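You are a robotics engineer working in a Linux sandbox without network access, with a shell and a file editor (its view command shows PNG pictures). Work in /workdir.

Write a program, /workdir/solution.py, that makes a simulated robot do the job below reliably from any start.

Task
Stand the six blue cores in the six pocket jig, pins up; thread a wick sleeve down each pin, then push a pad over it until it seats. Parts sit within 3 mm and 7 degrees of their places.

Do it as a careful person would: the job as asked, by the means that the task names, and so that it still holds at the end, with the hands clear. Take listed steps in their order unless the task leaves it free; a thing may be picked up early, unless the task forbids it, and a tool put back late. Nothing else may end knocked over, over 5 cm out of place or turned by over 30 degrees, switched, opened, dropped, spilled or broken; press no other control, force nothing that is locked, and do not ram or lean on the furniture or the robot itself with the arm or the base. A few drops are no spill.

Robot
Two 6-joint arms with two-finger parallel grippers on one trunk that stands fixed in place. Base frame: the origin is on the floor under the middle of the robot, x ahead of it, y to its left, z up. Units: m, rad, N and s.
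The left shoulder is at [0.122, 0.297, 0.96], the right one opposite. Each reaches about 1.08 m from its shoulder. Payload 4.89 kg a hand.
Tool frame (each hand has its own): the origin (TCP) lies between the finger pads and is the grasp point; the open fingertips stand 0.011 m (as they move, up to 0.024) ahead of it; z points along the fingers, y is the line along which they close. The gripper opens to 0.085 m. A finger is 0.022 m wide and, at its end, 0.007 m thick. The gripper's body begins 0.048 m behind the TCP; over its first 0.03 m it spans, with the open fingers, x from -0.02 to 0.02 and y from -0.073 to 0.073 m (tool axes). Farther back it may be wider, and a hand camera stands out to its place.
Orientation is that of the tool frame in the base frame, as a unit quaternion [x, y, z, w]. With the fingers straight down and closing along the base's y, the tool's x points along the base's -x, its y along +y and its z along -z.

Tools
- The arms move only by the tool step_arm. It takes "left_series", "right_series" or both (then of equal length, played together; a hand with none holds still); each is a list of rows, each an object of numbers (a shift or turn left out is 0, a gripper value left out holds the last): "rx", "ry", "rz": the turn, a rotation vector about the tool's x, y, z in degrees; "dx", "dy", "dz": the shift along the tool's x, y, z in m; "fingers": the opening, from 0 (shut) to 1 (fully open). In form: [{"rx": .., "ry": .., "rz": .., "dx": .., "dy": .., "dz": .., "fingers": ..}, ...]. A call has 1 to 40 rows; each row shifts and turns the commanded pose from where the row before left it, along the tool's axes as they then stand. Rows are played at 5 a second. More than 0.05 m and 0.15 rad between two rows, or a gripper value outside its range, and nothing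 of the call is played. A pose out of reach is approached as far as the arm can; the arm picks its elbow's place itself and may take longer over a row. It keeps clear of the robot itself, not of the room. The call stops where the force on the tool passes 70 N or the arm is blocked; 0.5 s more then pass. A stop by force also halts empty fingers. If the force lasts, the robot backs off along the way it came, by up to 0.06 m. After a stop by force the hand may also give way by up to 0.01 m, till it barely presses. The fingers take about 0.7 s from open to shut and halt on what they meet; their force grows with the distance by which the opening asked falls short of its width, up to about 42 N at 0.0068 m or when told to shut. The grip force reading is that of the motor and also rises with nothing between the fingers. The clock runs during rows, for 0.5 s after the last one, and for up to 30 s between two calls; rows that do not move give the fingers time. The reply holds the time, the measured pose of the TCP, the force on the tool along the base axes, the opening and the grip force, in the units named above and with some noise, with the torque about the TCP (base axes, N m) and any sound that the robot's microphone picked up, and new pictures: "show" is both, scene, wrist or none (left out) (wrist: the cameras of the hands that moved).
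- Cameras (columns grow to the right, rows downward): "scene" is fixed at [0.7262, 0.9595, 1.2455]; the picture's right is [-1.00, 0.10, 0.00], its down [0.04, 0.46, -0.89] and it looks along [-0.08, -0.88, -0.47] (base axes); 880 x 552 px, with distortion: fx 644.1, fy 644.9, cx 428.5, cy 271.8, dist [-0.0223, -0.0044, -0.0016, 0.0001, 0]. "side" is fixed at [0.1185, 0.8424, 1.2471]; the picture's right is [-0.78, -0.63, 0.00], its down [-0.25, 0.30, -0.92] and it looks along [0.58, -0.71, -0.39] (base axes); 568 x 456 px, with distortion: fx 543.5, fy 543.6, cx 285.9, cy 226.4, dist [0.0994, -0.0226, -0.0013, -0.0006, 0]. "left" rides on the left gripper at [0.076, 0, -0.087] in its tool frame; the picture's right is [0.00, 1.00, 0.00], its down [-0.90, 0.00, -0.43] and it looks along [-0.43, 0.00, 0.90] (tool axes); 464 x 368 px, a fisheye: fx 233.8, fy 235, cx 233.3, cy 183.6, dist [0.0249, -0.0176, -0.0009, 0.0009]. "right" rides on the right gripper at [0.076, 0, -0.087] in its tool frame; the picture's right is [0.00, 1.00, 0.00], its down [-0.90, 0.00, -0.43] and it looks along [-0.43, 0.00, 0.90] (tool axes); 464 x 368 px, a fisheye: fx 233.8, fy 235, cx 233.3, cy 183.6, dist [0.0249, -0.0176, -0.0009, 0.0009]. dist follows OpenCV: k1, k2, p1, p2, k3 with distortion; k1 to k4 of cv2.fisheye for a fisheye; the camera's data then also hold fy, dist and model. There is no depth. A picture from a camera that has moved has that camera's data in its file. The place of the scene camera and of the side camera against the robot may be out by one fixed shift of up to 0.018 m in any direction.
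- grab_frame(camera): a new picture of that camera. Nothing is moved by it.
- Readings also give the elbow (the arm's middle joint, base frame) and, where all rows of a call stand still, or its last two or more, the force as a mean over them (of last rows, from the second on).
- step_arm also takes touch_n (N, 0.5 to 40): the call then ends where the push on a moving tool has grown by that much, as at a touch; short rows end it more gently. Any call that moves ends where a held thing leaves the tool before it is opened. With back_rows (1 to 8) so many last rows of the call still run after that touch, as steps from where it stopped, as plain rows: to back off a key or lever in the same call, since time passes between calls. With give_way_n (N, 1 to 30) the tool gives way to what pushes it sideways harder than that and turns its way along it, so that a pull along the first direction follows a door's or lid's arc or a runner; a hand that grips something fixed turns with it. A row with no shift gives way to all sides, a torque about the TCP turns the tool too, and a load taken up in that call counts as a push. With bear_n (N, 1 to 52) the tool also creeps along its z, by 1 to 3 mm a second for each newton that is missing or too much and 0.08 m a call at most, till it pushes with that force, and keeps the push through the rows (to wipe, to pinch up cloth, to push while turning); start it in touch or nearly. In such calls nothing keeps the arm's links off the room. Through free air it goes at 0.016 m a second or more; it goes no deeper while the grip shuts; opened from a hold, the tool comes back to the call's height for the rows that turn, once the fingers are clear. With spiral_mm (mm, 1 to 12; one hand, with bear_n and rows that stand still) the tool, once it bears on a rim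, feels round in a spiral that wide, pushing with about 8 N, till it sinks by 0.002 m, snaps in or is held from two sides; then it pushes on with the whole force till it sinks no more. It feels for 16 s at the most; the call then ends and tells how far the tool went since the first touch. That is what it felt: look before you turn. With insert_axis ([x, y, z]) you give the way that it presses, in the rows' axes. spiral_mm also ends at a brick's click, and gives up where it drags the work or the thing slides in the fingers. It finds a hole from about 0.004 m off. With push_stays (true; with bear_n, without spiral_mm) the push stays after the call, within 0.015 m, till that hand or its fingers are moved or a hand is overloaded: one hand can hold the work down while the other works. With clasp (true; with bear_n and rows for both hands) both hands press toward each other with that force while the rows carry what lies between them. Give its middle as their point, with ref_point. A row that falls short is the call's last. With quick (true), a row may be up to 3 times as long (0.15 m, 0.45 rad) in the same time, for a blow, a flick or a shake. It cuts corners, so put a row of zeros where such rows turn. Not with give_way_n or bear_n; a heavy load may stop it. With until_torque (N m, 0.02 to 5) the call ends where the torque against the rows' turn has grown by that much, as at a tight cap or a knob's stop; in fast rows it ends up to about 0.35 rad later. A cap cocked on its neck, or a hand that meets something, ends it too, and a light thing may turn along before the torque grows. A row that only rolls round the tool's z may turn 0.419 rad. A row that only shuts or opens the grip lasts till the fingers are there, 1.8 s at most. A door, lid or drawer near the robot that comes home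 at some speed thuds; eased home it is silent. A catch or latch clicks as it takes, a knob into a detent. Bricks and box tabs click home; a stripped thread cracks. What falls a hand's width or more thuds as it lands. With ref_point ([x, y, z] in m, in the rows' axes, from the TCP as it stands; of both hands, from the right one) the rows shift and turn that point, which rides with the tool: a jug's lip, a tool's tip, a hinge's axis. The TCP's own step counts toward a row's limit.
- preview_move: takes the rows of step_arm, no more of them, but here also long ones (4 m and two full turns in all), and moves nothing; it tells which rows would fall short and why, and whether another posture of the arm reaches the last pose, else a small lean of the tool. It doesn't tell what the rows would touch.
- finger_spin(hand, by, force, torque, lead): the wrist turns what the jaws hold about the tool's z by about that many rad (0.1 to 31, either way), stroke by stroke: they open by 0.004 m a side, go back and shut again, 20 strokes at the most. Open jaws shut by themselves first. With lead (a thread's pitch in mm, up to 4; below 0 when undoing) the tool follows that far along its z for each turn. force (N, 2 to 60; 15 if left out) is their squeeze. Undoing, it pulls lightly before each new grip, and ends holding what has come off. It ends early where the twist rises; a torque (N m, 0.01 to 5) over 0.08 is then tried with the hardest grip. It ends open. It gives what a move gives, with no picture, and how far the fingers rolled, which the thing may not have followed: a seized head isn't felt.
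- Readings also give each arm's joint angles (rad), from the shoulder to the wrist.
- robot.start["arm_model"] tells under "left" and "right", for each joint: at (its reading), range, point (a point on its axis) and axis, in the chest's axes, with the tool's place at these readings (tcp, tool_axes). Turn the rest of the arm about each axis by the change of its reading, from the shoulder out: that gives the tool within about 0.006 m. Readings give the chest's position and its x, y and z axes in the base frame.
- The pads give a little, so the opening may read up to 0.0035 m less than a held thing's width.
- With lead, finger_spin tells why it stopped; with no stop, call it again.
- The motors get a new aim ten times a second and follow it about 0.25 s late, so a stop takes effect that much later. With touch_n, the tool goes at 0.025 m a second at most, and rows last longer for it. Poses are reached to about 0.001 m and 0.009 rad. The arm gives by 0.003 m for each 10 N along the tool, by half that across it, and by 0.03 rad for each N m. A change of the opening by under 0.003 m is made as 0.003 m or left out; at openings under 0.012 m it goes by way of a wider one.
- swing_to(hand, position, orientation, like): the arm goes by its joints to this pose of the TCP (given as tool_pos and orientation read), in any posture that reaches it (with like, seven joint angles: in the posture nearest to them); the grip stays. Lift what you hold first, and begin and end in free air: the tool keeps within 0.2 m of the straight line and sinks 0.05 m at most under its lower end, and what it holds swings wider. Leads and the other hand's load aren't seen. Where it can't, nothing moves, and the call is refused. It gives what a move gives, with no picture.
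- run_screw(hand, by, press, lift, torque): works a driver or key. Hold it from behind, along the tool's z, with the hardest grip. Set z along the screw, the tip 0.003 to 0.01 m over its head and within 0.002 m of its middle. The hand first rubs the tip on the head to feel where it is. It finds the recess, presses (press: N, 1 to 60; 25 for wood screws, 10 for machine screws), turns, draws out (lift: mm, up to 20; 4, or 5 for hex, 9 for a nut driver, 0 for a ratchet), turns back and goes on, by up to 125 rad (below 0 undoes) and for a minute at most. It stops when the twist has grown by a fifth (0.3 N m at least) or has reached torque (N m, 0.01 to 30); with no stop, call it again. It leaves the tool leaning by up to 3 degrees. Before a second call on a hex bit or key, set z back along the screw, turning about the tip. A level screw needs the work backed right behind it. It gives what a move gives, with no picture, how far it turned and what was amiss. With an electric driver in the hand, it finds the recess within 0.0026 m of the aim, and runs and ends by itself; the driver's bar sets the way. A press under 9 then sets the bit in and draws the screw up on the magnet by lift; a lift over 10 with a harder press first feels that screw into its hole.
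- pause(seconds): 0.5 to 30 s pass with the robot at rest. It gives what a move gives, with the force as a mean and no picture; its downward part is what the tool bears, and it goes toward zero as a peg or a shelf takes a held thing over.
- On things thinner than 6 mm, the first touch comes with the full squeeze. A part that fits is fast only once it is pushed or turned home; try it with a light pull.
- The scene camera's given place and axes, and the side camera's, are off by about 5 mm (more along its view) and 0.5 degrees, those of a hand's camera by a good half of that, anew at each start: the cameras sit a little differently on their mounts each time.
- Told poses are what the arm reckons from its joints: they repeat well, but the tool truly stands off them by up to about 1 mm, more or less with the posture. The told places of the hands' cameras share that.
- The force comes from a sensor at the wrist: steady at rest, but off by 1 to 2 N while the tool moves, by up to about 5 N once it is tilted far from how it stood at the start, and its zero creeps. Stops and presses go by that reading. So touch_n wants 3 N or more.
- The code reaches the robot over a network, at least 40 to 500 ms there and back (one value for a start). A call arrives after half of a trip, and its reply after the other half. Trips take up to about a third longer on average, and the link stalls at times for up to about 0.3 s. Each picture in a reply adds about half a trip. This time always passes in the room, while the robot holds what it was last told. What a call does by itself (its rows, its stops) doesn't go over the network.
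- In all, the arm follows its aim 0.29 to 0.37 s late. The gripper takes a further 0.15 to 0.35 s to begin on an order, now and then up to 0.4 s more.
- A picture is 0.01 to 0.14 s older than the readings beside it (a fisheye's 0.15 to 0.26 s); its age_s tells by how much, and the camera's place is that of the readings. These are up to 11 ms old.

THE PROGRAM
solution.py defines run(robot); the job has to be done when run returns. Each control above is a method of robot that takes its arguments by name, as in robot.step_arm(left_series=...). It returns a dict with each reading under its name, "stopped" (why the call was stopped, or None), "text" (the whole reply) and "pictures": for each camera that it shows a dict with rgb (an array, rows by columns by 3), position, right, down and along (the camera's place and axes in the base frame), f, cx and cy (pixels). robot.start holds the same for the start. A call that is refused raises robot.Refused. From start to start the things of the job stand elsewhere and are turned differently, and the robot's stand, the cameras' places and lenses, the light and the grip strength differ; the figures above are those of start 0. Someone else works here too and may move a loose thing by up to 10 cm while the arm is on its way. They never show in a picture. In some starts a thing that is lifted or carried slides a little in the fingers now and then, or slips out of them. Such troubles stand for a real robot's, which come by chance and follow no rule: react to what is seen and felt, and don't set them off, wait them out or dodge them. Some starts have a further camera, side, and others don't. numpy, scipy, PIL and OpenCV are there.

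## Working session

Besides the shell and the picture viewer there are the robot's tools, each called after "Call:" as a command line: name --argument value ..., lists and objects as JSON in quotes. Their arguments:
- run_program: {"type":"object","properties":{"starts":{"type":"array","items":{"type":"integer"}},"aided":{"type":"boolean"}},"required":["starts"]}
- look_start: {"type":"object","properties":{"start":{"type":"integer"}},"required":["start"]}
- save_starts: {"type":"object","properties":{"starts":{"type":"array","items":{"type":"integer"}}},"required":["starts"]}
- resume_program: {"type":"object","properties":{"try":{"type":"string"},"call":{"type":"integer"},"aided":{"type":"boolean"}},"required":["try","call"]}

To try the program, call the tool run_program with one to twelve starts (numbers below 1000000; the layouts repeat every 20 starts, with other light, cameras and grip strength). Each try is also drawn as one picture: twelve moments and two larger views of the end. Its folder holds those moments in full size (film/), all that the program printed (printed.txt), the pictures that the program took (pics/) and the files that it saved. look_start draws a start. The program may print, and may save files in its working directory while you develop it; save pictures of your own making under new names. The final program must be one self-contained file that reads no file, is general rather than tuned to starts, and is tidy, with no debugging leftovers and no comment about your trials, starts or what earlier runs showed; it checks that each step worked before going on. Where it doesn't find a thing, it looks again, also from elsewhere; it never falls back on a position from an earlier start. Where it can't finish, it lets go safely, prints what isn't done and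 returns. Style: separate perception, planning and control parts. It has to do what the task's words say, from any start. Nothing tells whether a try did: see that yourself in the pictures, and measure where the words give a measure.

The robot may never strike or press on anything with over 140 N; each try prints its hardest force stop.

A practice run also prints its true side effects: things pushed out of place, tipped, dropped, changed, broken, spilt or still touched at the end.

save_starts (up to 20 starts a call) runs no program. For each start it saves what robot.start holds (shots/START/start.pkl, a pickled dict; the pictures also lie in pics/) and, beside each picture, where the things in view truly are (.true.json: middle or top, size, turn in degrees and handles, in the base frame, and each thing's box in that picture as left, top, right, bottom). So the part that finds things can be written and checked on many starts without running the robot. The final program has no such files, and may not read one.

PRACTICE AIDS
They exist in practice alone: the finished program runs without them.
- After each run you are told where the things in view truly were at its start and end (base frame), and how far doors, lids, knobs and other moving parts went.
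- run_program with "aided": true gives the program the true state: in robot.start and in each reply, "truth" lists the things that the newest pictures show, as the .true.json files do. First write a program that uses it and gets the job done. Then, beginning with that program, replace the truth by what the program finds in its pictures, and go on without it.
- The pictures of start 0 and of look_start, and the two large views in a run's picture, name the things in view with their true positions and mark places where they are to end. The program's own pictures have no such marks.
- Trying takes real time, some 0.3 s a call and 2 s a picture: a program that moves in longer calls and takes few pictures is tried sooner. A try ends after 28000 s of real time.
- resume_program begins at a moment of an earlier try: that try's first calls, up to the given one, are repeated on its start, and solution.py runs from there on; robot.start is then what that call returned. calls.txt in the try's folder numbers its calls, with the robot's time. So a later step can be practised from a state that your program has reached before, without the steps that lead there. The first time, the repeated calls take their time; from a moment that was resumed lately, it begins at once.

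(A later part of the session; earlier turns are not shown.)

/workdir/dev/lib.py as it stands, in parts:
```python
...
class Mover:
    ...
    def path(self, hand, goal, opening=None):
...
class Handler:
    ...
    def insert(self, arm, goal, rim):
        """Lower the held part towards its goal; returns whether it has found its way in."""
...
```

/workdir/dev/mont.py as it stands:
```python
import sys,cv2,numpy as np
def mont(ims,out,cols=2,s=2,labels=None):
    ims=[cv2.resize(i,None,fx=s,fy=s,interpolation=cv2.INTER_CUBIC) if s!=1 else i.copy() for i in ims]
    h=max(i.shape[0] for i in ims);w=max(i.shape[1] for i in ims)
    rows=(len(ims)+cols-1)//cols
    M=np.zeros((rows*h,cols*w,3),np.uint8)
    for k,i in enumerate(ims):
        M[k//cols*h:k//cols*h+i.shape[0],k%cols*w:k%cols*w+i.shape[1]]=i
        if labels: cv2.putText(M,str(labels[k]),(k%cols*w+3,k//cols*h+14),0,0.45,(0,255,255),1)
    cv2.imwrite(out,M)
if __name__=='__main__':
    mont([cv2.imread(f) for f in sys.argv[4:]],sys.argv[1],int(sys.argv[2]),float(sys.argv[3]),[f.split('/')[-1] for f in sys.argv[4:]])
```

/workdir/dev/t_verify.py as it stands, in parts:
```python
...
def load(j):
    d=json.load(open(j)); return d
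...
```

View /tmp/m.png

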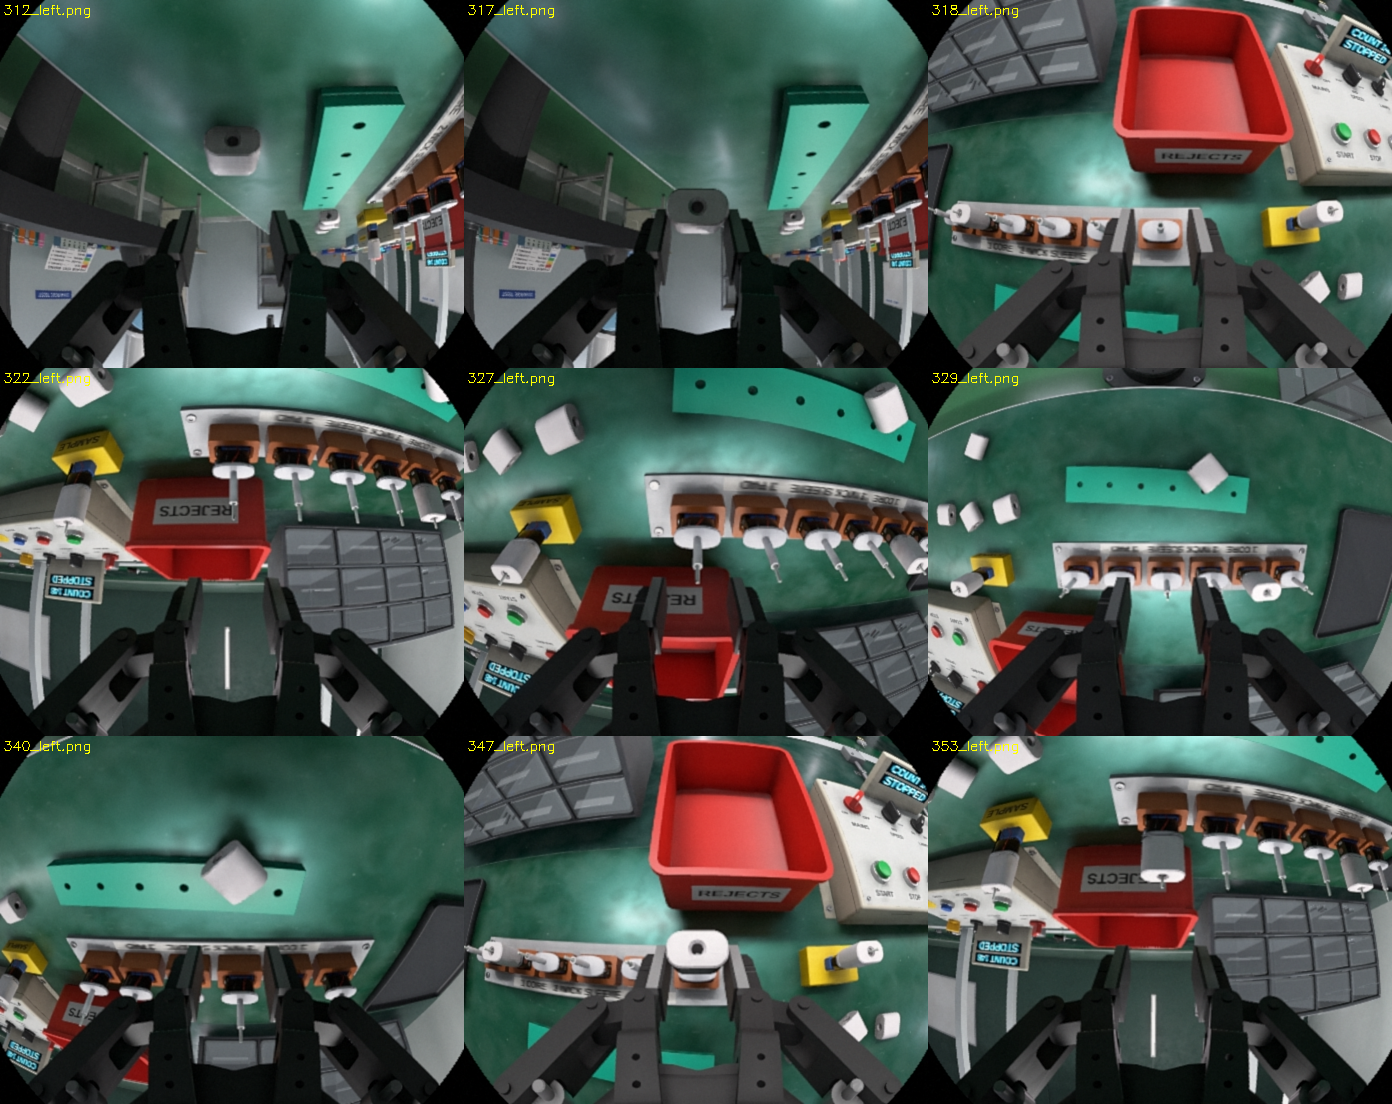

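```bash
cd /workdir; python3 - <<'EOF'
import sys,glob,os,json,numpy as np
sys.path.insert(0,'dev')
from t_verify import *
for run in ('024_start402','024_start403','024_start406'):
    js=sorted(glob.glob(f'/workdir/runs/{run}/pics/*_left.json')+glob.glob(f'/workdir/runs/{run}/pics/*_right.json'),key=os.path.basename)
    print(run,[ (os.path.basename(j)[:-5]) for j in js if load(j)['position'][2]>1.0 and int(os.path.basename(j)[:3])>20])
EOF
```

```text
024_start402 ['024_right', '026_right', '027_right', '259_right', '260_right', '261_right', '264_left', '265_left', '266_left', '267_left', '314_left', '335_left', '356_left']
024_start403 ['024_right', '026_right', '027_right', '052_right', '054_right', '055_right', '058_left', '059_left', '060_left', '062_left', '329_left', '462_right']
024_start406 ['024_right', '026_right', '027_right', '437_left', '438_left', '439_left', '440_left', '442_right', '443_right', '444_right']
```

```bash
cd /workdir/runs; ls 024_start402/pics/2[45]*png | xargs -n1 basename | tr '\n' ' '; echo; ls 024_start403/pics/0[34]*png | xargs -n1 basename | tr '\n' ' '; echo; ls 024_start406/pics/4[2-9]*png | xargs -n1 basename | tr '\n' ' '; ls 024_start406/pics/0[012]*png | xargs -n1 basename | tr '\n' ' '; tail -3 024_start406/calls.txt
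```

```text
240_right.png 241_right.png 242_right.png 246_right.png 251_right.png 252_right.png 256_right.png 257_right.png 258_right.png 259_right.png 
031_left.png 033_left.png 034_left.png 038_right.png 039_right.png 041_right.png 042_right.png 044_right.png 045_right.png 047_right.png 048_right.png 
422_right.png 423_right.png 426_right.png 430_right.png 431_right.png 437_left.png 438_left.png 439_left.png 440_left.png 442_right.png 443_right.png 444_right.png 445_right.png 447_right.png 448_right.png 449_right.png 453_right.png 455_right.png 457_right.png 461_right.png 462_right.png 469_left.png 470_left.png 471_left.png 472_left.png 473_left.png 474_left.png 475_left.png 476_left.png 477_left.png 478_left.png 479_left.png 480_left.png 000_left.png 000_right.png 000_scene.png 000_side.png 002_left.png 004_left.png 005_left.png 007_left.png 008_left.png 010_left.png 012_left.png 013_left.png 015_left.png 018_right.png 020_right.png 021_right.png 023_right.png 024_right.png 026_right.png 027_right.png 029_right.png 420 1521.6 s step_arm
421 1524.1 s step_arm
422 1529.8 s step_arm
```

```bash
cd /workdir/runs; python3 ../dev/mont.py /tmp/m.png 4 0.8 024_start402/pics/{246,251,252,257}_right.png 024_start403/pics/{041,044,045,048}_right.png 024_start406/pics/{023,026,027,442}_right.png 024_start406/pics/{444,445,447,449}_right.png
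```

```text
(no output)
```

View /tmp/m.png

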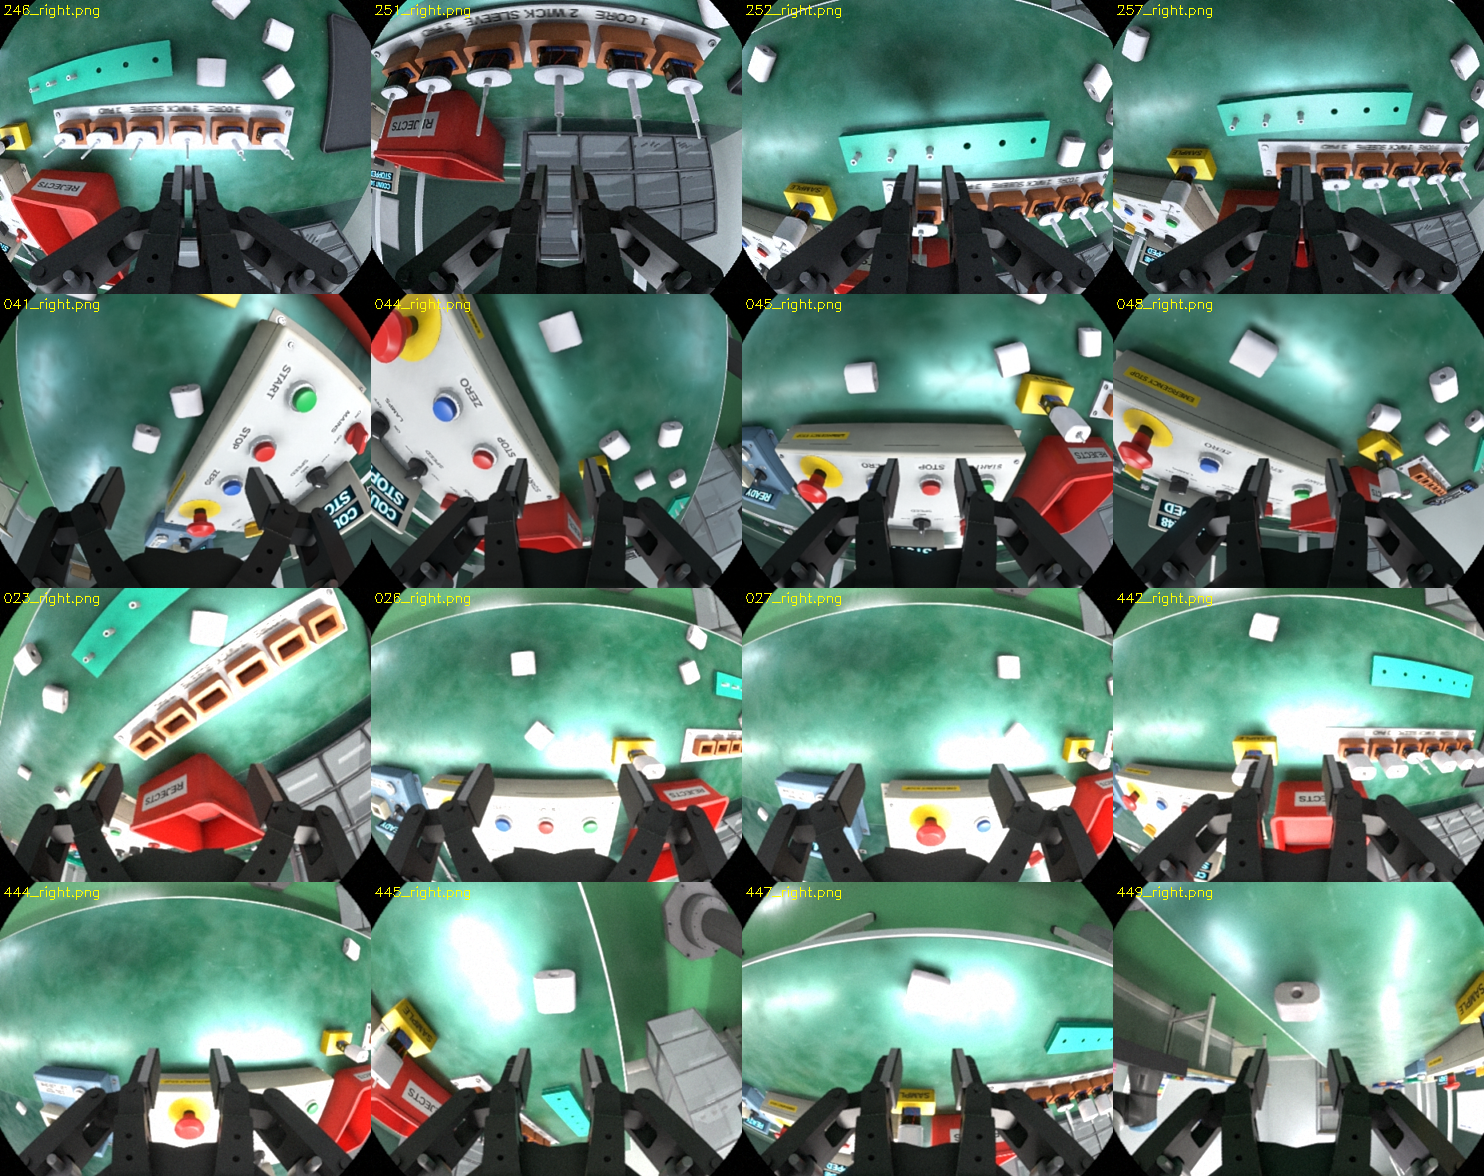

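Call:
run_program --starts '[410,411,412,413,414,415,416,417,418,419]' --aided false

```text
start 410: the program ran to its end; ended at 1257 s after 383 calls; force stops 0; side effects: none; picture: runs/025_start410/film.png
truly, at the start (base frame, m): blue core middle [0.775, 0.4, 0.773], turned 103.0 degrees; long wick sleeve middle [0.675, 0.145, 0.776], turned -90.0 degrees; blue core middle [0.783, 0.345, 0.773], turned 99.0 degrees; long wick sleeve middle [0.675, 0.111, 0.776], turned -90.0 degrees; blue core middle [0.792, 0.29, 0.773], turned 93.0 degrees; long wick sleeve middle [0.675, 0.077, 0.776], turned -90.0 degrees; blue core middle [0.868, 0.415, 0.773], turned -82.0 degrees; long wick sleeve middle [0.675, 0.043, 0.776], turned -90.0 degrees; blue core middle [0.877, 0.36, 0.773], turned -87.0 degrees; long wick sleeve middle [0.675, 0.009, 0.776], turned -90.0 degrees; blue core middle [0.886, 0.304, 0.773], turned -79.0 degrees; long wick sleeve middle [0.675, -0.025, 0.776], turned -90.0 degrees; bored pad middle [0.674, -0.16, 0.769], turned 97.0 degrees; bored pad middle [0.731, 0.064, 0.769], turned -25.0 degrees; bored pad middle [0.678, -0.297, 0.769], turned -89.0 degrees; bored pad middle [0.617, 0.012, 0.769], turned 22.0 degrees
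truly, at the end (base frame, m): blue core middle [0.79, 0.132, 0.806], turned -90.0 degrees; long wick sleeve middle [0.79, 0.036, 0.823], turned -92.0 degrees; blue core middle [0.79, 0.036, 0.806], turned -90.0 degrees; blue core middle [0.79, -0.061, 0.806], turned -90.0 degrees; blue core middle [0.79, 0.179, 0.806], turned -90.0 degrees; blue core middle [0.79, 0.084, 0.806], turned -90.0 degrees; long wick sleeve middle [0.79, 0.084, 0.823], turned -93.0 degrees; blue core middle [0.79, -0.012, 0.806], turned -90.0 degrees; long wick sleeve middle [0.79, 0.131, 0.823], turned -97.0 degrees; bored pad middle [0.79, 0.084, 0.822], turned -91.0 degrees; bored pad middle [0.79, -0.061, 0.822], turned 88.0 degrees; bored pad middle [0.79, 0.036, 0.822], turned 91.0 degrees; bored pad middle [0.79, 0.179, 0.822], turned -91.0 degrees; bored pad middle [0.79, -0.012, 0.822], turned -90.0 degrees; bored pad middle [0.79, 0.132, 0.822], turned -92.0 degrees
All six cores stand in the jig, each with its sleeve and pad.

start 411: the program ran to its end; ended at 1255 s after 378 calls; force stops 0; side effects: none; picture: runs/025_start411/film.png
truly, at the start (base frame, m): blue core middle [0.705, 0.42, 0.773], turned 72.0 degrees; long wick sleeve middle [0.604, 0.102, 0.776], turned -89.0 degrees; blue core middle [0.684, 0.368, 0.773], turned 68.0 degrees; long wick sleeve middle [0.604, 0.068, 0.776], turned -89.0 degrees; blue core middle [0.662, 0.316, 0.773], turned 61.0 degrees; long wick sleeve middle [0.605, 0.034, 0.776], turned -89.0 degrees; blue core middle [0.793, 0.384, 0.773], turned -114.0 degrees; long wick sleeve middle [0.605, 0.0, 0.776], turned -89.0 degrees; blue core middle [0.771, 0.332, 0.773], turned -119.0 degrees; long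 wick sleeve middle [0.605, -0.034, 0.776], turned -89.0 degrees; blue core middle [0.75, 0.28, 0.773], turned -110.0 degrees; long wick sleeve middle [0.606, -0.068, 0.776], turned -89.0 degrees; bored pad middle [0.589, -0.127, 0.769], turned -93.0 degrees; bored pad middle [0.577, -0.253, 0.769], turned -53.0 degrees; bored pad middle [0.616, -0.188, 0.769], turned 120.0 degrees; bored pad middle [0.832, 0.065, 0.769], turned -126.0 degrees
truly, at the end (base frame, m): blue core middle [0.69, 0.179, 0.806], turned -90.0 degrees; blue core middle [0.69, 0.084, 0.806], turned -90.0 degrees; blue core middle [0.69, -0.013, 0.806], turned -90.0 degrees; blue core middle [0.69, 0.132, 0.806], turned -90.0 degrees; long wick sleeve middle [0.69, 0.132, 0.823], turned -88.0 degrees; blue core middle [0.69, 0.036, 0.806], turned -90.0 degrees; long wick sleeve middle [0.69, 0.084, 0.823], turned -88.0 degrees; blue core middle [0.69, -0.061, 0.806], turned -90.0 degrees; long wick sleeve middle [0.69, 0.035, 0.823], turned -84.0 degrees; bored pad middle [0.69, 0.132, 0.822], turned 90.0 degrees; bored pad middle [0.69, 0.036, 0.822], turned 89.0 degrees; bored pad middle [0.69, 0.084, 0.822], turned -92.0 degrees; bored pad middle [0.69, -0.061, 0.822], turned 90.0 degrees; bored pad middle [0.69, -0.013, 0.822], turned 90.0 degrees; bored pad middle [0.69, 0.179, 0.822], turned 88.0 degrees; emergency stop middle [0.783, -0.475, 0.843], slid to -0.0 (shut 0.0, open 0.009)
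truly, parts that move: emergency stop slides from 0 (shut) to 9 (open) mm: -0 at the start, -0 to -0 on the way, -0 at the end
Setback: a core seems to have moved.
Setback: a core is not where it was seen.
All six cores stand in the jig, each with its sleeve and pad.

start 412: the program ran to its end; ended at 1354 s after 416 calls; force stops 0; side effects: none; picture: runs/025_start412/film.png
truly, at the start (base frame, m): blue core middle [0.627, 0.436, 0.773], turned 100.0 degrees; long wick sleeve middle [0.61, 0.235, 0.776], turned -83.0 degrees; blue core middle [0.633, 0.38, 0.773], turned 96.0 degrees; long wick sleeve middle [0.614, 0.201, 0.776], turned -83.0 degrees; blue core middle [0.638, 0.324, 0.773], turned 89.0 degrees; long wick sleeve middle [0.619, 0.167, 0.776], turned -83.0 degrees; blue core middle [0.721, 0.445, 0.773], turned -86.0 degrees; long wick sleeve middle [0.623, 0.134, 0.776], turned -83.0 degrees; blue core middle [0.727, 0.389, 0.773], turned -91.0 degrees; long wick sleeve middle [0.627, 0.1, 0.776], turned -83.0 degrees; blue core middle [0.732, 0.334, 0.773], turned -82.0 degrees; long wick sleeve middle [0.632, 0.066, 0.776], turned -83.0 degrees; bored pad middle [0.659, -0.182, 0.769], turned 3.0 degrees; bored pad middle [0.577, 0.008, 0.769], turned -123.0 degrees; bored pad middle [0.623, -0.063, 0.769], turned 70.0 degrees; bored pad middle [0.812, 0.118, 0.769], turned -121.0 degrees
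truly, at the end (base frame, m): blue core middle [0.74, 0.229, 0.806], turned -90.0 degrees; long wick sleeve middle [0.74, 0.134, 0.823], turned -71.0 degrees; blue core middle [0.74, 0.134, 0.806], turned -90.0 degrees; long wick sleeve middle [0.74, 0.086, 0.823], turned -82.0 degrees; blue core middle [0.74, 0.038, 0.806], turned -90.0 degrees; long wick sleeve middle [0.74, 0.038, 0.823], turned -84.0 degrees; blue core middle [0.74, 0.182, 0.806], turned -90.0 degrees; long wick sleeve middle [0.74, -0.01, 0.823], turned -81.0 degrees; blue core middle [0.74, 0.086, 0.806], turned -90.0 degrees; long wick sleeve middle [0.74, 0.229, 0.823], turned -75.0 degrees; blue core middle [0.74, -0.01, 0.806], turned -90.0 degrees; long wick sleeve middle [0.74, 0.181, 0.823], turned -84.0 degrees; bored pad middle [0.74, 0.086, 0.822], turned -86.0 degrees; bored pad middle [0.74, 0.182, 0.822], turned -90.0 degrees; bored pad middle [0.74, 0.134, 0.822], turned -90.0 degrees; bored pad middle [0.74, 0.229, 0.822], turned -91.0 degrees
Setback: a pad has slipped out of the right hand.
All six cores stand in the jig, each with its sleeve and pad.

start 413: the program ran to its end; ended at 1391 s after 399 calls; force stops 0; side effects: none; picture: runs/025_start413/film.png
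truly, at the start (base frame, m): blue core middle [0.739, 0.418, 0.773], turned 83.0 degrees; long wick sleeve middle [0.77, 0.159, 0.776], turned -99.0 degrees; blue core middle [0.727, 0.364, 0.773], turned 79.0 degrees; long wick sleeve middle [0.764, 0.125, 0.776], turned -99.0 degrees; blue core middle [0.716, 0.309, 0.773], turned 72.0 degrees; long wick sleeve middle [0.759, 0.092, 0.776], turned -99.0 degrees; blue core middle [0.831, 0.4, 0.773], turned -103.0 degrees; long wick sleeve middle [0.754, 0.058, 0.776], turned -99.0 degrees; blue core middle [0.82, 0.345, 0.773], turned -108.0 degrees; long wick sleeve middle [0.749, 0.024, 0.776], turned -99.0 degrees; blue core middle [0.809, 0.29, 0.773], turned -99.0 degrees; long wick sleeve middle [0.744, -0.009, 0.776], turned -99.0 degrees; bored pad middle [0.927, 0.091, 0.769], turned 178.0 degrees; bored pad middle [0.746, -0.096, 0.769], turned 40.0 degrees; bored pad middle [0.751, -0.165, 0.769], turned -124.0 degrees; bored pad middle [0.687, -0.099, 0.769], turned -96.0 degrees
truly, at the end (base frame, m): blue core middle [0.84, 0.179, 0.806], turned -90.0 degrees; long wick sleeve middle [0.84, 0.084, 0.823], turned -101.0 degrees; blue core middle [0.84, 0.084, 0.806], turned -90.0 degrees; long wick sleeve middle [0.84, 0.036, 0.823], turned -104.0 degrees; blue core middle [0.84, -0.012, 0.806], turned -90.0 degrees; long wick sleeve middle [0.84, -0.012, 0.823], turned -101.0 degrees; blue core middle [0.84, 0.131, 0.806], turned -90.0 degrees; long wick sleeve middle [0.84, 0.179, 0.823], turned -95.0 degrees; blue core middle [0.84, 0.036, 0.806], turned -90.0 degrees; long wick sleeve middle [0.84, 0.131, 0.823], turned -101.0 degrees; blue core middle [0.84, -0.06, 0.806], turned -90.0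 degrees; bored pad middle [0.84, -0.06, 0.822], turned 93.0 degrees; bored pad middle [0.84, 0.179, 0.822], turned -89.0 degrees; bored pad middle [0.84, 0.084, 0.822], turned 87.0 degrees; bored pad middle [0.84, 0.131, 0.822], turned -88.0 degrees; bored pad middle [0.84, 0.036, 0.822], turned 87.0 degrees
Setback: a core is not where it was seen.
All six cores stand in the jig, each with its sleeve and pad.

start 414: the program ran to its end; ended at 1683 s after 470 calls; force stops 0; side effects: none; picture: runs/025_start414/film.png
truly, at the start (base frame, m): blue core middle [0.639, 0.535, 0.773], turned 97.0 degrees; long wick sleeve middle [0.639, 0.322, 0.776], turned -113.0 degrees; blue core middle [0.641, 0.479, 0.773], turned 93.0 degrees; long wick sleeve middle [0.626, 0.29, 0.776], turned -113.0 degrees; blue core middle [0.644, 0.423, 0.773], turned 87.0 degrees; long wick sleeve middle [0.613, 0.259, 0.776], turned -113.0 degrees; blue core middle [0.733, 0.54, 0.773], turned -88.0 degrees; long wick sleeve middle [0.599, 0.227, 0.776], turned -113.0 degrees; blue core middle [0.736, 0.484, 0.773], turned -93.0 degrees; long wick sleeve middle [0.586, 0.196, 0.776], turned -113.0 degrees; blue core middle [0.739, 0.428, 0.773], turned -85.0 degrees; long wick sleeve middle [0.573, 0.165, 0.776], turned -113.0 degrees; bored pad middle [0.758, -0.271, 0.769], turned 164.0 degrees; bored pad middle [0.683, -0.137, 0.769], turned -178.0 degrees; bored pad middle [0.579, -0.157, 0.769], turned -99.0 degrees; bored pad middle [0.63, 0.099, 0.769], turned 123.0 degrees
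truly, at the end (base frame, m): blue core middle [0.74, 0.28, 0.806], turned -90.0 degrees; blue core middle [0.74, 0.231, 0.806], turned -90.0 degrees; long wick sleeve middle [0.74, 0.183, 0.823], turned -133.0 degrees; blue core middle [0.74, 0.088, 0.806], turned -90.0 degrees; blue core middle [0.74, 0.183, 0.806], turned -90.0 degrees; blue core middle [0.74, 0.136, 0.806], turned -89.0 degrees; long wick sleeve middle [0.74, 0.088, 0.823], turned 141.0 degrees; blue core middle [0.74, 0.04, 0.806], turned -90.0 degrees; bored pad middle [0.74, 0.088, 0.822], turned 89.0 degrees; bored pad middle [0.74, 0.231, 0.822], turned -90.0 degrees; bored pad middle [0.74, 0.183, 0.822], turned -90.0 degrees; bored pad middle [0.74, 0.136, 0.822], turned -91.0 degrees; bored pad middle [0.74, 0.28, 0.822], turned 90.0 degrees; bored pad middle [0.74, 0.04, 0.822], turned 88.0 degrees; shallow core tray middle [0.689, 0.481, 0.767], turned -87.0 degrees
Setback: a pad has slipped out of the left hand.
Setback: a sleeve has slipped out of the left hand.
Setback: a sleeve has slipped out of the left hand.
All six cores stand in the jig, each with its sleeve and pad.

start 415: the program ran to its end; ended at 1251 s after 385 calls; force stops 0; side effects: none; picture: runs/025_start415/film.png
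truly, at the start (base frame, m): blue core middle [0.656, 0.481, 0.773], turned 102.0 degrees; long wick sleeve middle [0.685, 0.249, 0.776], turned -78.0 degrees; blue core middle [0.663, 0.426, 0.773], turned 98.0 degrees; long wick sleeve middle [0.691, 0.216, 0.776], turned -78.0 degrees; blue core middle [0.671, 0.37, 0.773], turned 91.0 degrees; long wick sleeve middle [0.698, 0.183, 0.776], turned -78.0 degrees; blue core middle [0.75, 0.493, 0.773], turned -84.0 degrees; long wick sleeve middle [0.705, 0.149, 0.776], turned -78.0 degrees; blue core middle [0.757, 0.438, 0.773], turned -89.0 degrees; long wick sleeve middle [0.712, 0.116, 0.776], turned -78.0 degrees; blue core middle [0.764, 0.382, 0.773], turned -80.0 degrees; long wick sleeve middle [0.718, 0.083, 0.776], turned -78.0 degrees; bored pad middle [0.678, -0.033, 0.769], turned 74.0 degrees; bored pad middle [0.664, -0.15, 0.769], turned 118.0 degrees; bored pad middle [0.635, -0.243, 0.769], turned 121.0 degrees; bored pad middle [0.615, 0.254, 0.769], turned -163.0 degrees
truly, at the end (base frame, m): blue core middle [0.79, 0.184, 0.806], turned -90.0 degrees; blue core middle [0.79, 0.136, 0.806], turned -90.0 degrees; blue core middle [0.79, 0.04, 0.806], turned -90.0 degrees; blue core middle [0.79, 0.232, 0.806], turned -90.0 degrees; blue core middle [0.79, 0.088, 0.806], turned -90.0 degrees; blue core middle [0.79, 0.279, 0.806], turned -90.0 degrees; bored pad middle [0.79, 0.279, 0.822], turned -91.0 degrees; bored pad middle [0.79, 0.232, 0.822], turned -92.0 degrees; bored pad middle [0.79, 0.088, 0.822], turned 91.0 degrees; bored pad middle [0.79, 0.04, 0.822], turned -91.0 degrees; bored pad middle [0.79, 0.184, 0.822], turned 91.0 degrees; bored pad middle [0.79, 0.136,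 0.822], turned 89.0 degrees; shallow core tray middle [0.71, 0.432, 0.767], turned -82.0 degrees
All six cores stand in the jig, each with its sleeve and pad.

start 416: the program ran to its end; ended at 1647 s after 465 calls; force stops 0; side effects: none; picture: runs/025_start416/film.png
truly, at the start (base frame, m): blue core middle [0.798, 0.486, 0.773], turned 107.0 degrees; blue core middle [0.811, 0.431, 0.773], turned 103.0 degrees; blue core middle [0.823, 0.377, 0.773], turned 97.0 degrees; blue core middle [0.89, 0.507, 0.773], turned -78.0 degrees; blue core middle [0.903, 0.453, 0.773], turned -83.0 degrees; blue core middle [0.915, 0.398, 0.773], turned -75.0 degrees; bored pad middle [0.781, -0.121, 0.769], turned -106.0 degrees; bored pad middle [0.663, -0.136, 0.769], turned 89.0 degrees; bored pad middle [0.743, -0.05, 0.769], turned 154.0 degrees; bored pad middle [0.66, 0.035, 0.769], turned 104.0 degrees; bored pad middle [0.852, -0.194, 0.769], turned -137.0 degrees; bored pad middle [0.871, -0.017, 0.772], turned 24.0 degrees; shallow core tray middle [0.857, 0.442, 0.767], turned -77.0 degrees; sample stand middle [0.845, -0.104, 0.806], turned -90.0 degrees; wick holder middle [0.734, 0.095, 0.766], turned -92.0 degrees
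truly, at the end (base frame, m): blue core middle [0.84, 0.232, 0.806], turned -90.0 degrees; blue core middle [0.84, 0.136, 0.806], turned -90.0 degrees; blue core middle [0.84, 0.04, 0.806], turned -90.0 degrees; blue core middle [0.84, 0.28, 0.806], turned -89.0 degrees; blue core middle [0.84, 0.184, 0.806], turned -90.0 degrees; blue core middle [0.84, 0.088, 0.806], turned -90.0 degrees; bored pad middle [0.84, 0.184, 0.822], turned 89.0 degrees; bored pad middle [0.84, 0.088, 0.822], turned -91.0 degrees; bored pad middle [0.84, 0.232, 0.822], turned -92.0 degrees; bored pad middle [0.84, 0.136, 0.822], turned 92.0 degrees; bored pad middle [0.84, 0.28, 0.822], turned -90.0 degrees; bored pad middle [0.84, 0.04, 0.822], turned 91.0 degrees
truly, parts that move: middle second parts cabinet drawer slides from 0 (shut) to 125 (open) mm: 0 at the start, 0 to 0 on the way, 0 at the end; bottom second parts cabinet drawer slides from 0 (shut) to 125 (open) mm: 0 at the start, 0 to 0 on the way, 0 at the end; belt start key slides from 0 (shut) to 5 (open) mm: -0 at the start, -0 to -0 on the way, -0 at the end; middle left parts cabinet drawer slides from 0 (shut) to 125 (open) mm: 0 at the start, 0 to 0 on the way, 0 at the end; bottom left parts cabinet drawer slides from 0 (shut) to 125 (open) mm: 0 at the start, 0 to 0 on the way, 0 at the end; middle right parts cabinet drawer slides from 0 (shut) to 125 (open) mm: 0 at the start, 0 to 0 on the way, 0 at the end; top right parts cabinet drawer slides from 0 (shut) to 125 (open) mm: 0 at the start, 0 to 0 on the way, 0 at the end; top left parts cabinet drawer slides from 0 (shut) to 125 (open) mm: 0 at the start, 0 to 0 on the way, 0 at the end
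Setback: a sleeve has slipped out of the left hand.
Setback: the pad is missing from pocket 6.
All six cores stand in the jig, each with its sleeve and pad.

start 417: the program ran to its end; ended at 1316 s after 394 calls; force stops 0; side effects: none; picture: runs/025_start417/film.png
truly, at the start (base frame, m): blue core middle [0.682, 0.411, 0.773], turned 87.0 degrees; long wick sleeve middle [0.57, 0.185, 0.776], turned -97.0 degrees; blue core middle [0.675, 0.356, 0.773], turned 83.0 degrees; long wick sleeve middle [0.566, 0.152, 0.776], turned -97.0 degrees; blue core middle [0.667, 0.3, 0.773], turned 76.0 degrees; long wick sleeve middle [0.562, 0.118, 0.776], turned -97.0 degrees; blue core middle [0.776, 0.399, 0.773], turned -99.0 degrees; long wick sleeve middle [0.558, 0.084, 0.776], turned -97.0 degrees; blue core middle [0.768, 0.343, 0.773], turned -104.0 degrees; long wick sleeve middle [0.553, 0.05, 0.776], turned -97.0 degrees; blue core middle [0.761, 0.288, 0.773], turned -95.0 degrees; long wick sleeve middle [0.549, 0.017, 0.776], turned -97.0 degrees; bored pad middle [0.542, -0.083, 0.769], turned -82.0 degrees; bored pad middle [0.635, -0.295, 0.769], turned 97.0 degrees; bored pad middle [0.568, -0.279, 0.769], turned 13.0 degrees; bored pad middle [0.755, 0.018, 0.769], turned 102.0 degrees
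truly, at the end (base frame, m): blue core middle [0.69, 0.18, 0.806], turned -90.0 degrees; long wick sleeve middle [0.69, 0.084, 0.823], turned -99.0 degrees; blue core middle [0.69, 0.084, 0.806], turned -90.0 degrees; long wick sleeve middle [0.69, 0.036, 0.823], turned -98.0 degrees; blue core middle [0.69, -0.012, 0.806], turned -90.0 degrees; long wick sleeve middle [0.69, -0.012, 0.823], turned -104.0 degrees; blue core middle [0.69, 0.132, 0.806], turned -90.0 degrees; long wick sleeve middle [0.69, -0.06, 0.823], turned -99.0 degrees; blue core middle [0.69, 0.036, 0.806], turned -90.0 degrees; long wick sleeve middle [0.69, 0.18, 0.823], turned -100.0 degrees; blue core middle [0.69, -0.06, 0.806], turned -90.0 degrees; long wick sleeve middle [0.69, 0.132, 0.823], turned -105.0 degrees; bored pad middle [0.69, 0.18, 0.822], turned 90.0 degrees; bored pad middle [0.69, -0.012, 0.822], turned -90.0 degrees; bored pad middle [0.69, -0.06, 0.822], turned 87.0 degrees; bored pad middle [0.69, 0.084, 0.822], turned 89.0 degrees
Setback: a pad is not where it was seen.
All six cores stand in the jig, each with its sleeve and pad.

start 418: the program ran to its end; ended at 1308 s after 384 calls; force stops 0; side effects: none; picture: runs/025_start418/film.png
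truly, at the start (base frame, m): blue core middle [0.752, 0.429, 0.773], turned 118.0 degrees; blue core middle [0.775, 0.378, 0.773], turned 114.0 degrees; blue core middle [0.797, 0.326, 0.773], turned 107.0 degrees; blue core middle [0.839, 0.467, 0.773], turned -68.0 degrees; blue core middle [0.861, 0.415, 0.773], turned -73.0 degrees; blue core middle [0.884, 0.364, 0.773], turned -64.0 degrees; bored pad middle [0.798, -0.009, 0.773], turned 138.0 degrees; bored pad middle [0.771, -0.116, 0.769], turned -145.0 degrees; bored pad middle [0.728, -0.278, 0.769], turned -4.0 degrees; bored pad middle [0.664, 0.165, 0.769], turned 120.0 degrees; bored pad middle [0.654, -0.015, 0.769], turned 58.0 degrees; bored pad middle [0.769, -0.223, 0.769], turned 6.0 degrees; shallow core tray middle [0.818, 0.396, 0.767], turned -66.0 degrees; wick holder middle [0.731, 0.05, 0.766], turned -89.0 degrees; sample stand middle [0.845, -0.154, 0.806], turned -90.0 degrees
truly, at the end (base frame, m): blue core middle [0.84, 0.182, 0.806], turned -90.0 degrees; blue core middle [0.84, 0.086, 0.806], turned -90.0 degrees; blue core middle [0.84, -0.01, 0.806], turned -90.0 degrees; blue core middle [0.84, 0.23, 0.806], turned -90.0 degrees; blue core middle [0.84, 0.134, 0.806], turned -90.0 degrees; blue core middle [0.84, 0.038, 0.806], turned -90.0 degrees; bored pad middle [0.84, 0.134, 0.822], turned 90.0 degrees; bored pad middle [0.84, 0.182, 0.822], turned 89.0 degrees; bored pad middle [0.84, 0.038, 0.822], turned -90.0 degrees; bored pad middle [0.84, -0.01, 0.822], turned 91.0 degrees; bored pad middle [0.84, 0.23, 0.822], turned -90.0 degrees; bored pad middle [0.84, 0.086, 0.822], turned 88.0 degrees
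truly, parts that move: belt start key slides from 0 (shut) to 5 (open) mm: -0 at the start, -0 to -0 on the way, -0 at the end; belt stop key slides from 0 (shut) to 5 (open) mm: -0 at the start, -0 to -0 on the way, -0 at the end; top right parts cabinet drawer slides from 0 (shut) to 125 (open) mm: 0 at the start, 0 to 0 on the way, 0 at the end; middle right parts cabinet drawer slides from 0 (shut) to 125 (open) mm: 0 at the start, 0 to 0 on the way, 0 at the end; top third parts cabinet drawer slides from 0 (shut) to 125 (open) mm: 0 at the start, 0 to 0 on the way, 0 at the end; middle third parts cabinet drawer slides from 0 (shut) to 125 (open) mm: 0 at the start, 0 to 0 on the way, 0 at the end
All six cores stand in the jig, each with its sleeve and pad.

start 419: the program ran to its end; ended at 1437 s after 437 calls; force stops 0; side effects: none; picture: runs/025_start419/film.png
truly, at the start (base frame, m): blue core middle [0.7, 0.405, 0.773], turned 95.0 degrees; long wick sleeve middle [0.698, 0.131, 0.776], turned -88.0 degrees; blue core middle [0.701, 0.349, 0.773], turned 91.0 degrees; long wick sleeve middle [0.699, 0.097, 0.776], turned -88.0 degrees; blue core middle [0.702, 0.293, 0.773], turned 85.0 degrees; long wick sleeve middle [0.7, 0.063, 0.776], turned -88.0 degrees; blue core middle [0.795, 0.406, 0.773], turned -90.0 degrees; long wick sleeve middle [0.702, 0.029, 0.776], turned -88.0 degrees; blue core middle [0.796, 0.35, 0.773], turned -95.0 degrees; long wick sleeve middle [0.703, -0.005, 0.776], turned -88.0 degrees; blue core middle [0.797, 0.295, 0.773], turned -87.0 degrees; long wick sleeve middle [0.704, -0.039, 0.776], turned -88.0 degrees; bored pad middle [0.618, -0.076, 0.769], turned -92.0 degrees; bored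 pad middle [0.689, -0.234, 0.769], turned 160.0 degrees; bored pad middle [0.723, -0.144, 0.769], turned 9.0 degrees; bored pad middle [0.892, 0.106, 0.769], turned -86.0 degrees
truly, at the end (base frame, m): blue core middle [0.79, 0.18, 0.806], turned -90.0 degrees; long wick sleeve middle [0.79, 0.036, 0.823], turned -86.0 degrees; blue core middle [0.79, 0.084, 0.806], turned -90.0 degrees; long wick sleeve middle [0.79, -0.012, 0.823], turned -82.0 degrees; blue core middle [0.79, -0.012, 0.806], turned -90.0 degrees; blue core middle [0.79, 0.131, 0.806], turned -90.0 degrees; long wick sleeve middle [0.79, 0.18, 0.823], turned -97.0 degrees; blue core middle [0.79, 0.036, 0.806], turned -90.0 degrees; long wick sleeve middle [0.79, 0.084, 0.823], turned -82.0 degrees; blue core middle [0.79, -0.06, 0.806], turned -90.0 degrees; long wick sleeve middle [0.79, 0.131, 0.823], turned -81.0 degrees; bored pad middle [0.79, 0.18, 0.822], turned 89.0 degrees; bored pad middle [0.79, 0.084, 0.822], turned 89.0 degrees; bored pad middle [0.79, 0.131, 0.822], turned 90.0 degrees; bored pad middle [0.79, -0.06, 0.822], turned -90.0 degrees; bored pad middle [0.79, 0.036, 0.822], turned 87.0 degrees
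Setback: a pad is not where it was seen.
Setback: the fingers did not get a good hold of a pad.
All six cores stand in the jig, each with its sleeve and pad.
```

```bash
cd /workdir; python3 dev/t_verify.py /tmp/v2.png 025_start410:0.79:-0.06 025_start411:0.69:-0.06 025_start412:0.74:-0.01 025_start413:0.84:-0.06 025_start414:0.74:0.04 025_start415:0.79:0.04 025_start416:0.84:0.04 025_start417:0.69:-0.06 025_start418:0.84:-0.01 025_start419:0.79:-0.06
```

```text
(no output)
```

View /tmp/v2.png

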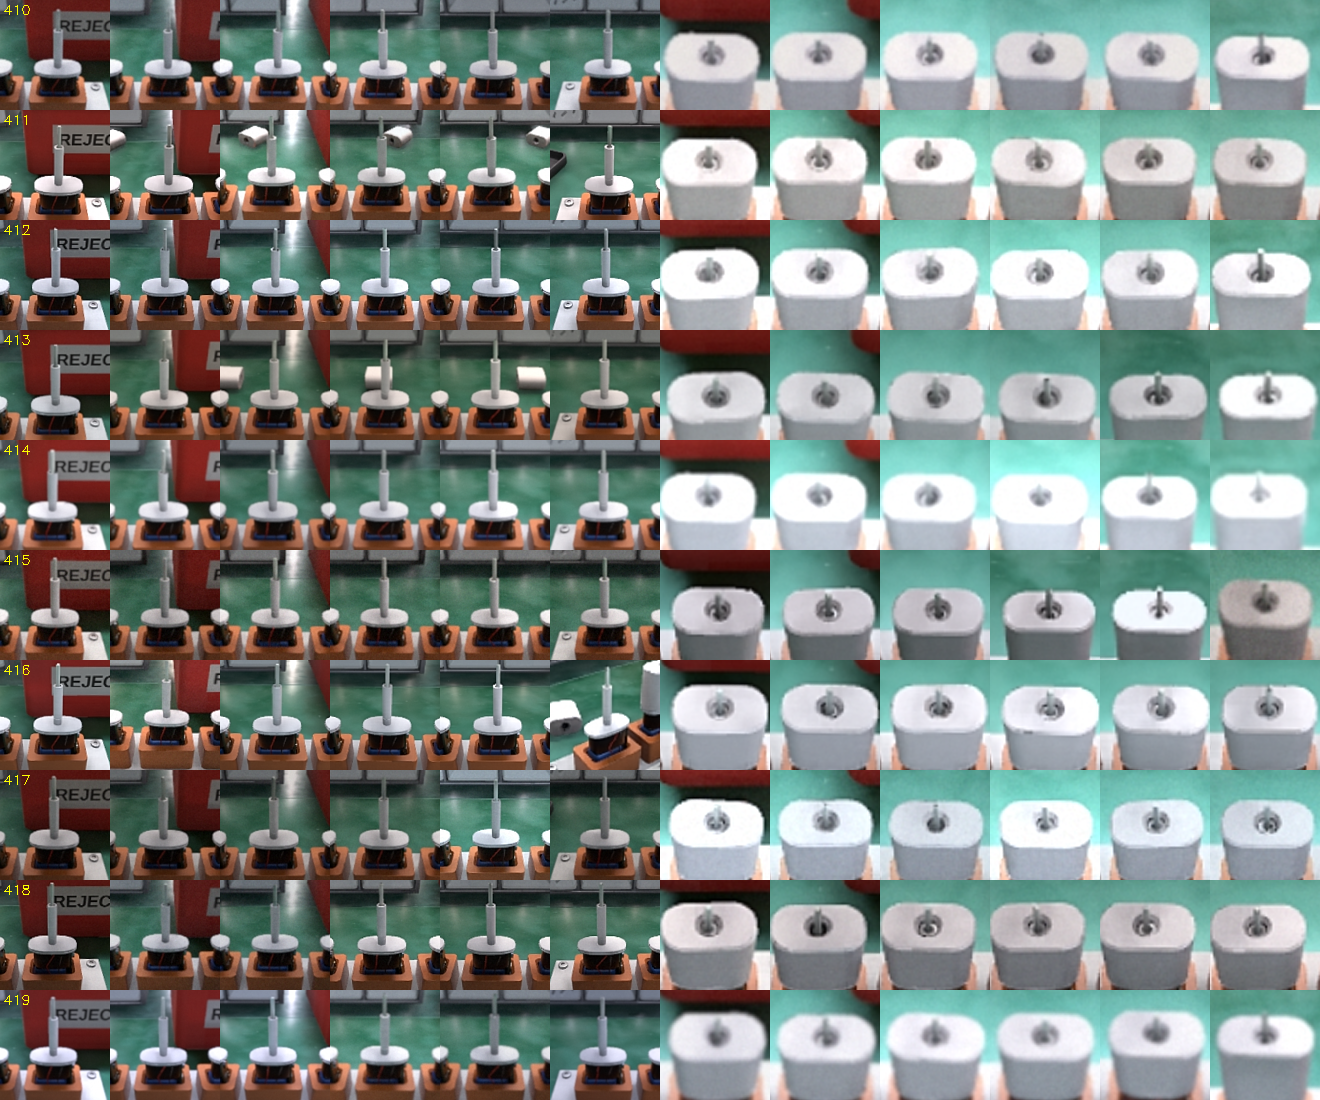

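```bash
cd /workdir; python3 - <<'EOF'
import sys,glob,os,json,numpy as np
sys.path.insert(0,'dev')
from t_verify import *
for run in ('025_start412','025_start414','025_start416','025_start419'):
    js=sorted(glob.glob(f'/workdir/runs/{run}/pics/*_left.json')+glob.glob(f'/workdir/runs/{run}/pics/*_right.json'),key=os.path.basename)
    names=[os.path.basename(j)[:-5] for j in js]
    hi=[i for i,j in enumerate(js) if load(j)['position'][2]>1.012 and int(names[i][:3])>30]
    starts=[i for i in hi if i-1 not in hi]
    print(run)
    for i in starts: print('   ',names[max(0,i-8):i],'|',names[i:i+2])
EOF
```

```text
025_start412
    ['391_right', '392_right', '393_right', '394_right', '401_right', '403_right', '404_right', '405_right'] | ['406_right', '407_right']
025_start414
    ['034_left', '036_left', '044_left', '047_left', '048_left', '051_left', '053_left', '054_left'] | ['056_left', '057_left']
    ['257_left', '258_left', '263_left', '267_left', '268_left', '272_left', '273_left', '274_left'] | ['275_left', '276_left']
    ['314_left', '315_left', '319_left', '323_left', '324_left', '329_left', '330_left', '331_left'] | ['332_left', '333_left']
025_start416
    ['270_left', '271_left', '272_left', '273_left', '274_left', '278_left', '279_left', '280_left'] | ['281_left', '283_left']
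    ['442_left', '444_left', '449_left', '450_left', '451_left', '452_left', '453_left', '454_left'] | ['455_left', '456_left']
025_start419
    ['045_left', '046_left', '053_right', '055_right', '056_right', '057_right', '059_right', '060_right'] | ['061_right', '063_right']
```

```bash
cd /workdir/runs; python3 ../dev/mont.py /tmp/m.png 4 0.8 025_start412/pics/{393,394,401,404}_right.png 025_start414/pics/{036,044,047,053}_left.png 025_start414/pics/{263,267,268,273}_left.png 025_start414/pics/{319,323,324,330}_left.png; python3 ../dev/mont.py /tmp/m2.png 4 0.8 025_start416/pics/{273,274,278,279}_left.png 025_start416/pics/{442,444,449,453}_left.png; ls 025_start419/pics/*png | xargs -n1 basename | tr '\n' ' ' | sed 's/.png//g; s/_left/l/g; s/_right/r/g'; ls 025_start416/pics/4[2-5]*png | xargs -n1 basename | tr '\n' ' '
```

```text
000l 000r 000_scene 000_side 002l 004l 005l 007l 008l 010l 011l 013l 014l 017r 019r 020r 022r 023r 025r 026r 029l 031l 032l 034l 045l 046l 053r 055r 056r 057r 059r 060r 061r 063r 064r 066l 068l 069l 070l 073r 074r 075r 077r 081r 083r 089l 091l 092l 093l 098l 103l 104l 105l 106l 111l 116l 117l 118l 119l 120l 125l 131l 132l 133l 134l 139l 143l 144l 146l 147l 148l 152l 157l 158l 159l 160l 165l 169l 170l 171l 172l 174l 178l 184l 185l 186l 187l 192l 196l 197l 198l 199l 200l 205l 209l 210l 211l 213l 217l 221l 222l 223l 224l 226l 230l 235l 237l 238l 239l 243l 247l 248l 250l 251l 252l 256l 260l 261l 266l 268l 272l 273l 277l 279l 282l 286l 288r 289r 290r 291r 296r 298r 302r 304l 305l 306l 307l 312l 314l 318l 320r 324r 329r 331l 332l 333l 334l 338l 339l 341l 346l 347l 353r 354r 355r 356r 361r 362r 364r 368r 369r 377r 378r 379r 380r 390r 391r 392r 393r 397r 399r 401r 405r 406r 413r 414r 416r 417r 421r 423r 425r 429r 430r 435r 436r 438r 439r 443r 445r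 447r 451r 452r 457r 458r 459r 461r 465r 466r 468r 472r 473r 478r 479r 480r 481r 482r 483r 484r 486r 487r 488r 489r 490r 491r 492r 423_right.png 424_right.png 432_right.png 434_left.png 435_left.png 436_left.png 441_left.png 442_left.png 444_left.png 449_left.png 450_left.png 451_left.png 452_left.png 453_left.png 454_left.png 455_left.png 456_left.png 457_left.png 458_left.png 
```

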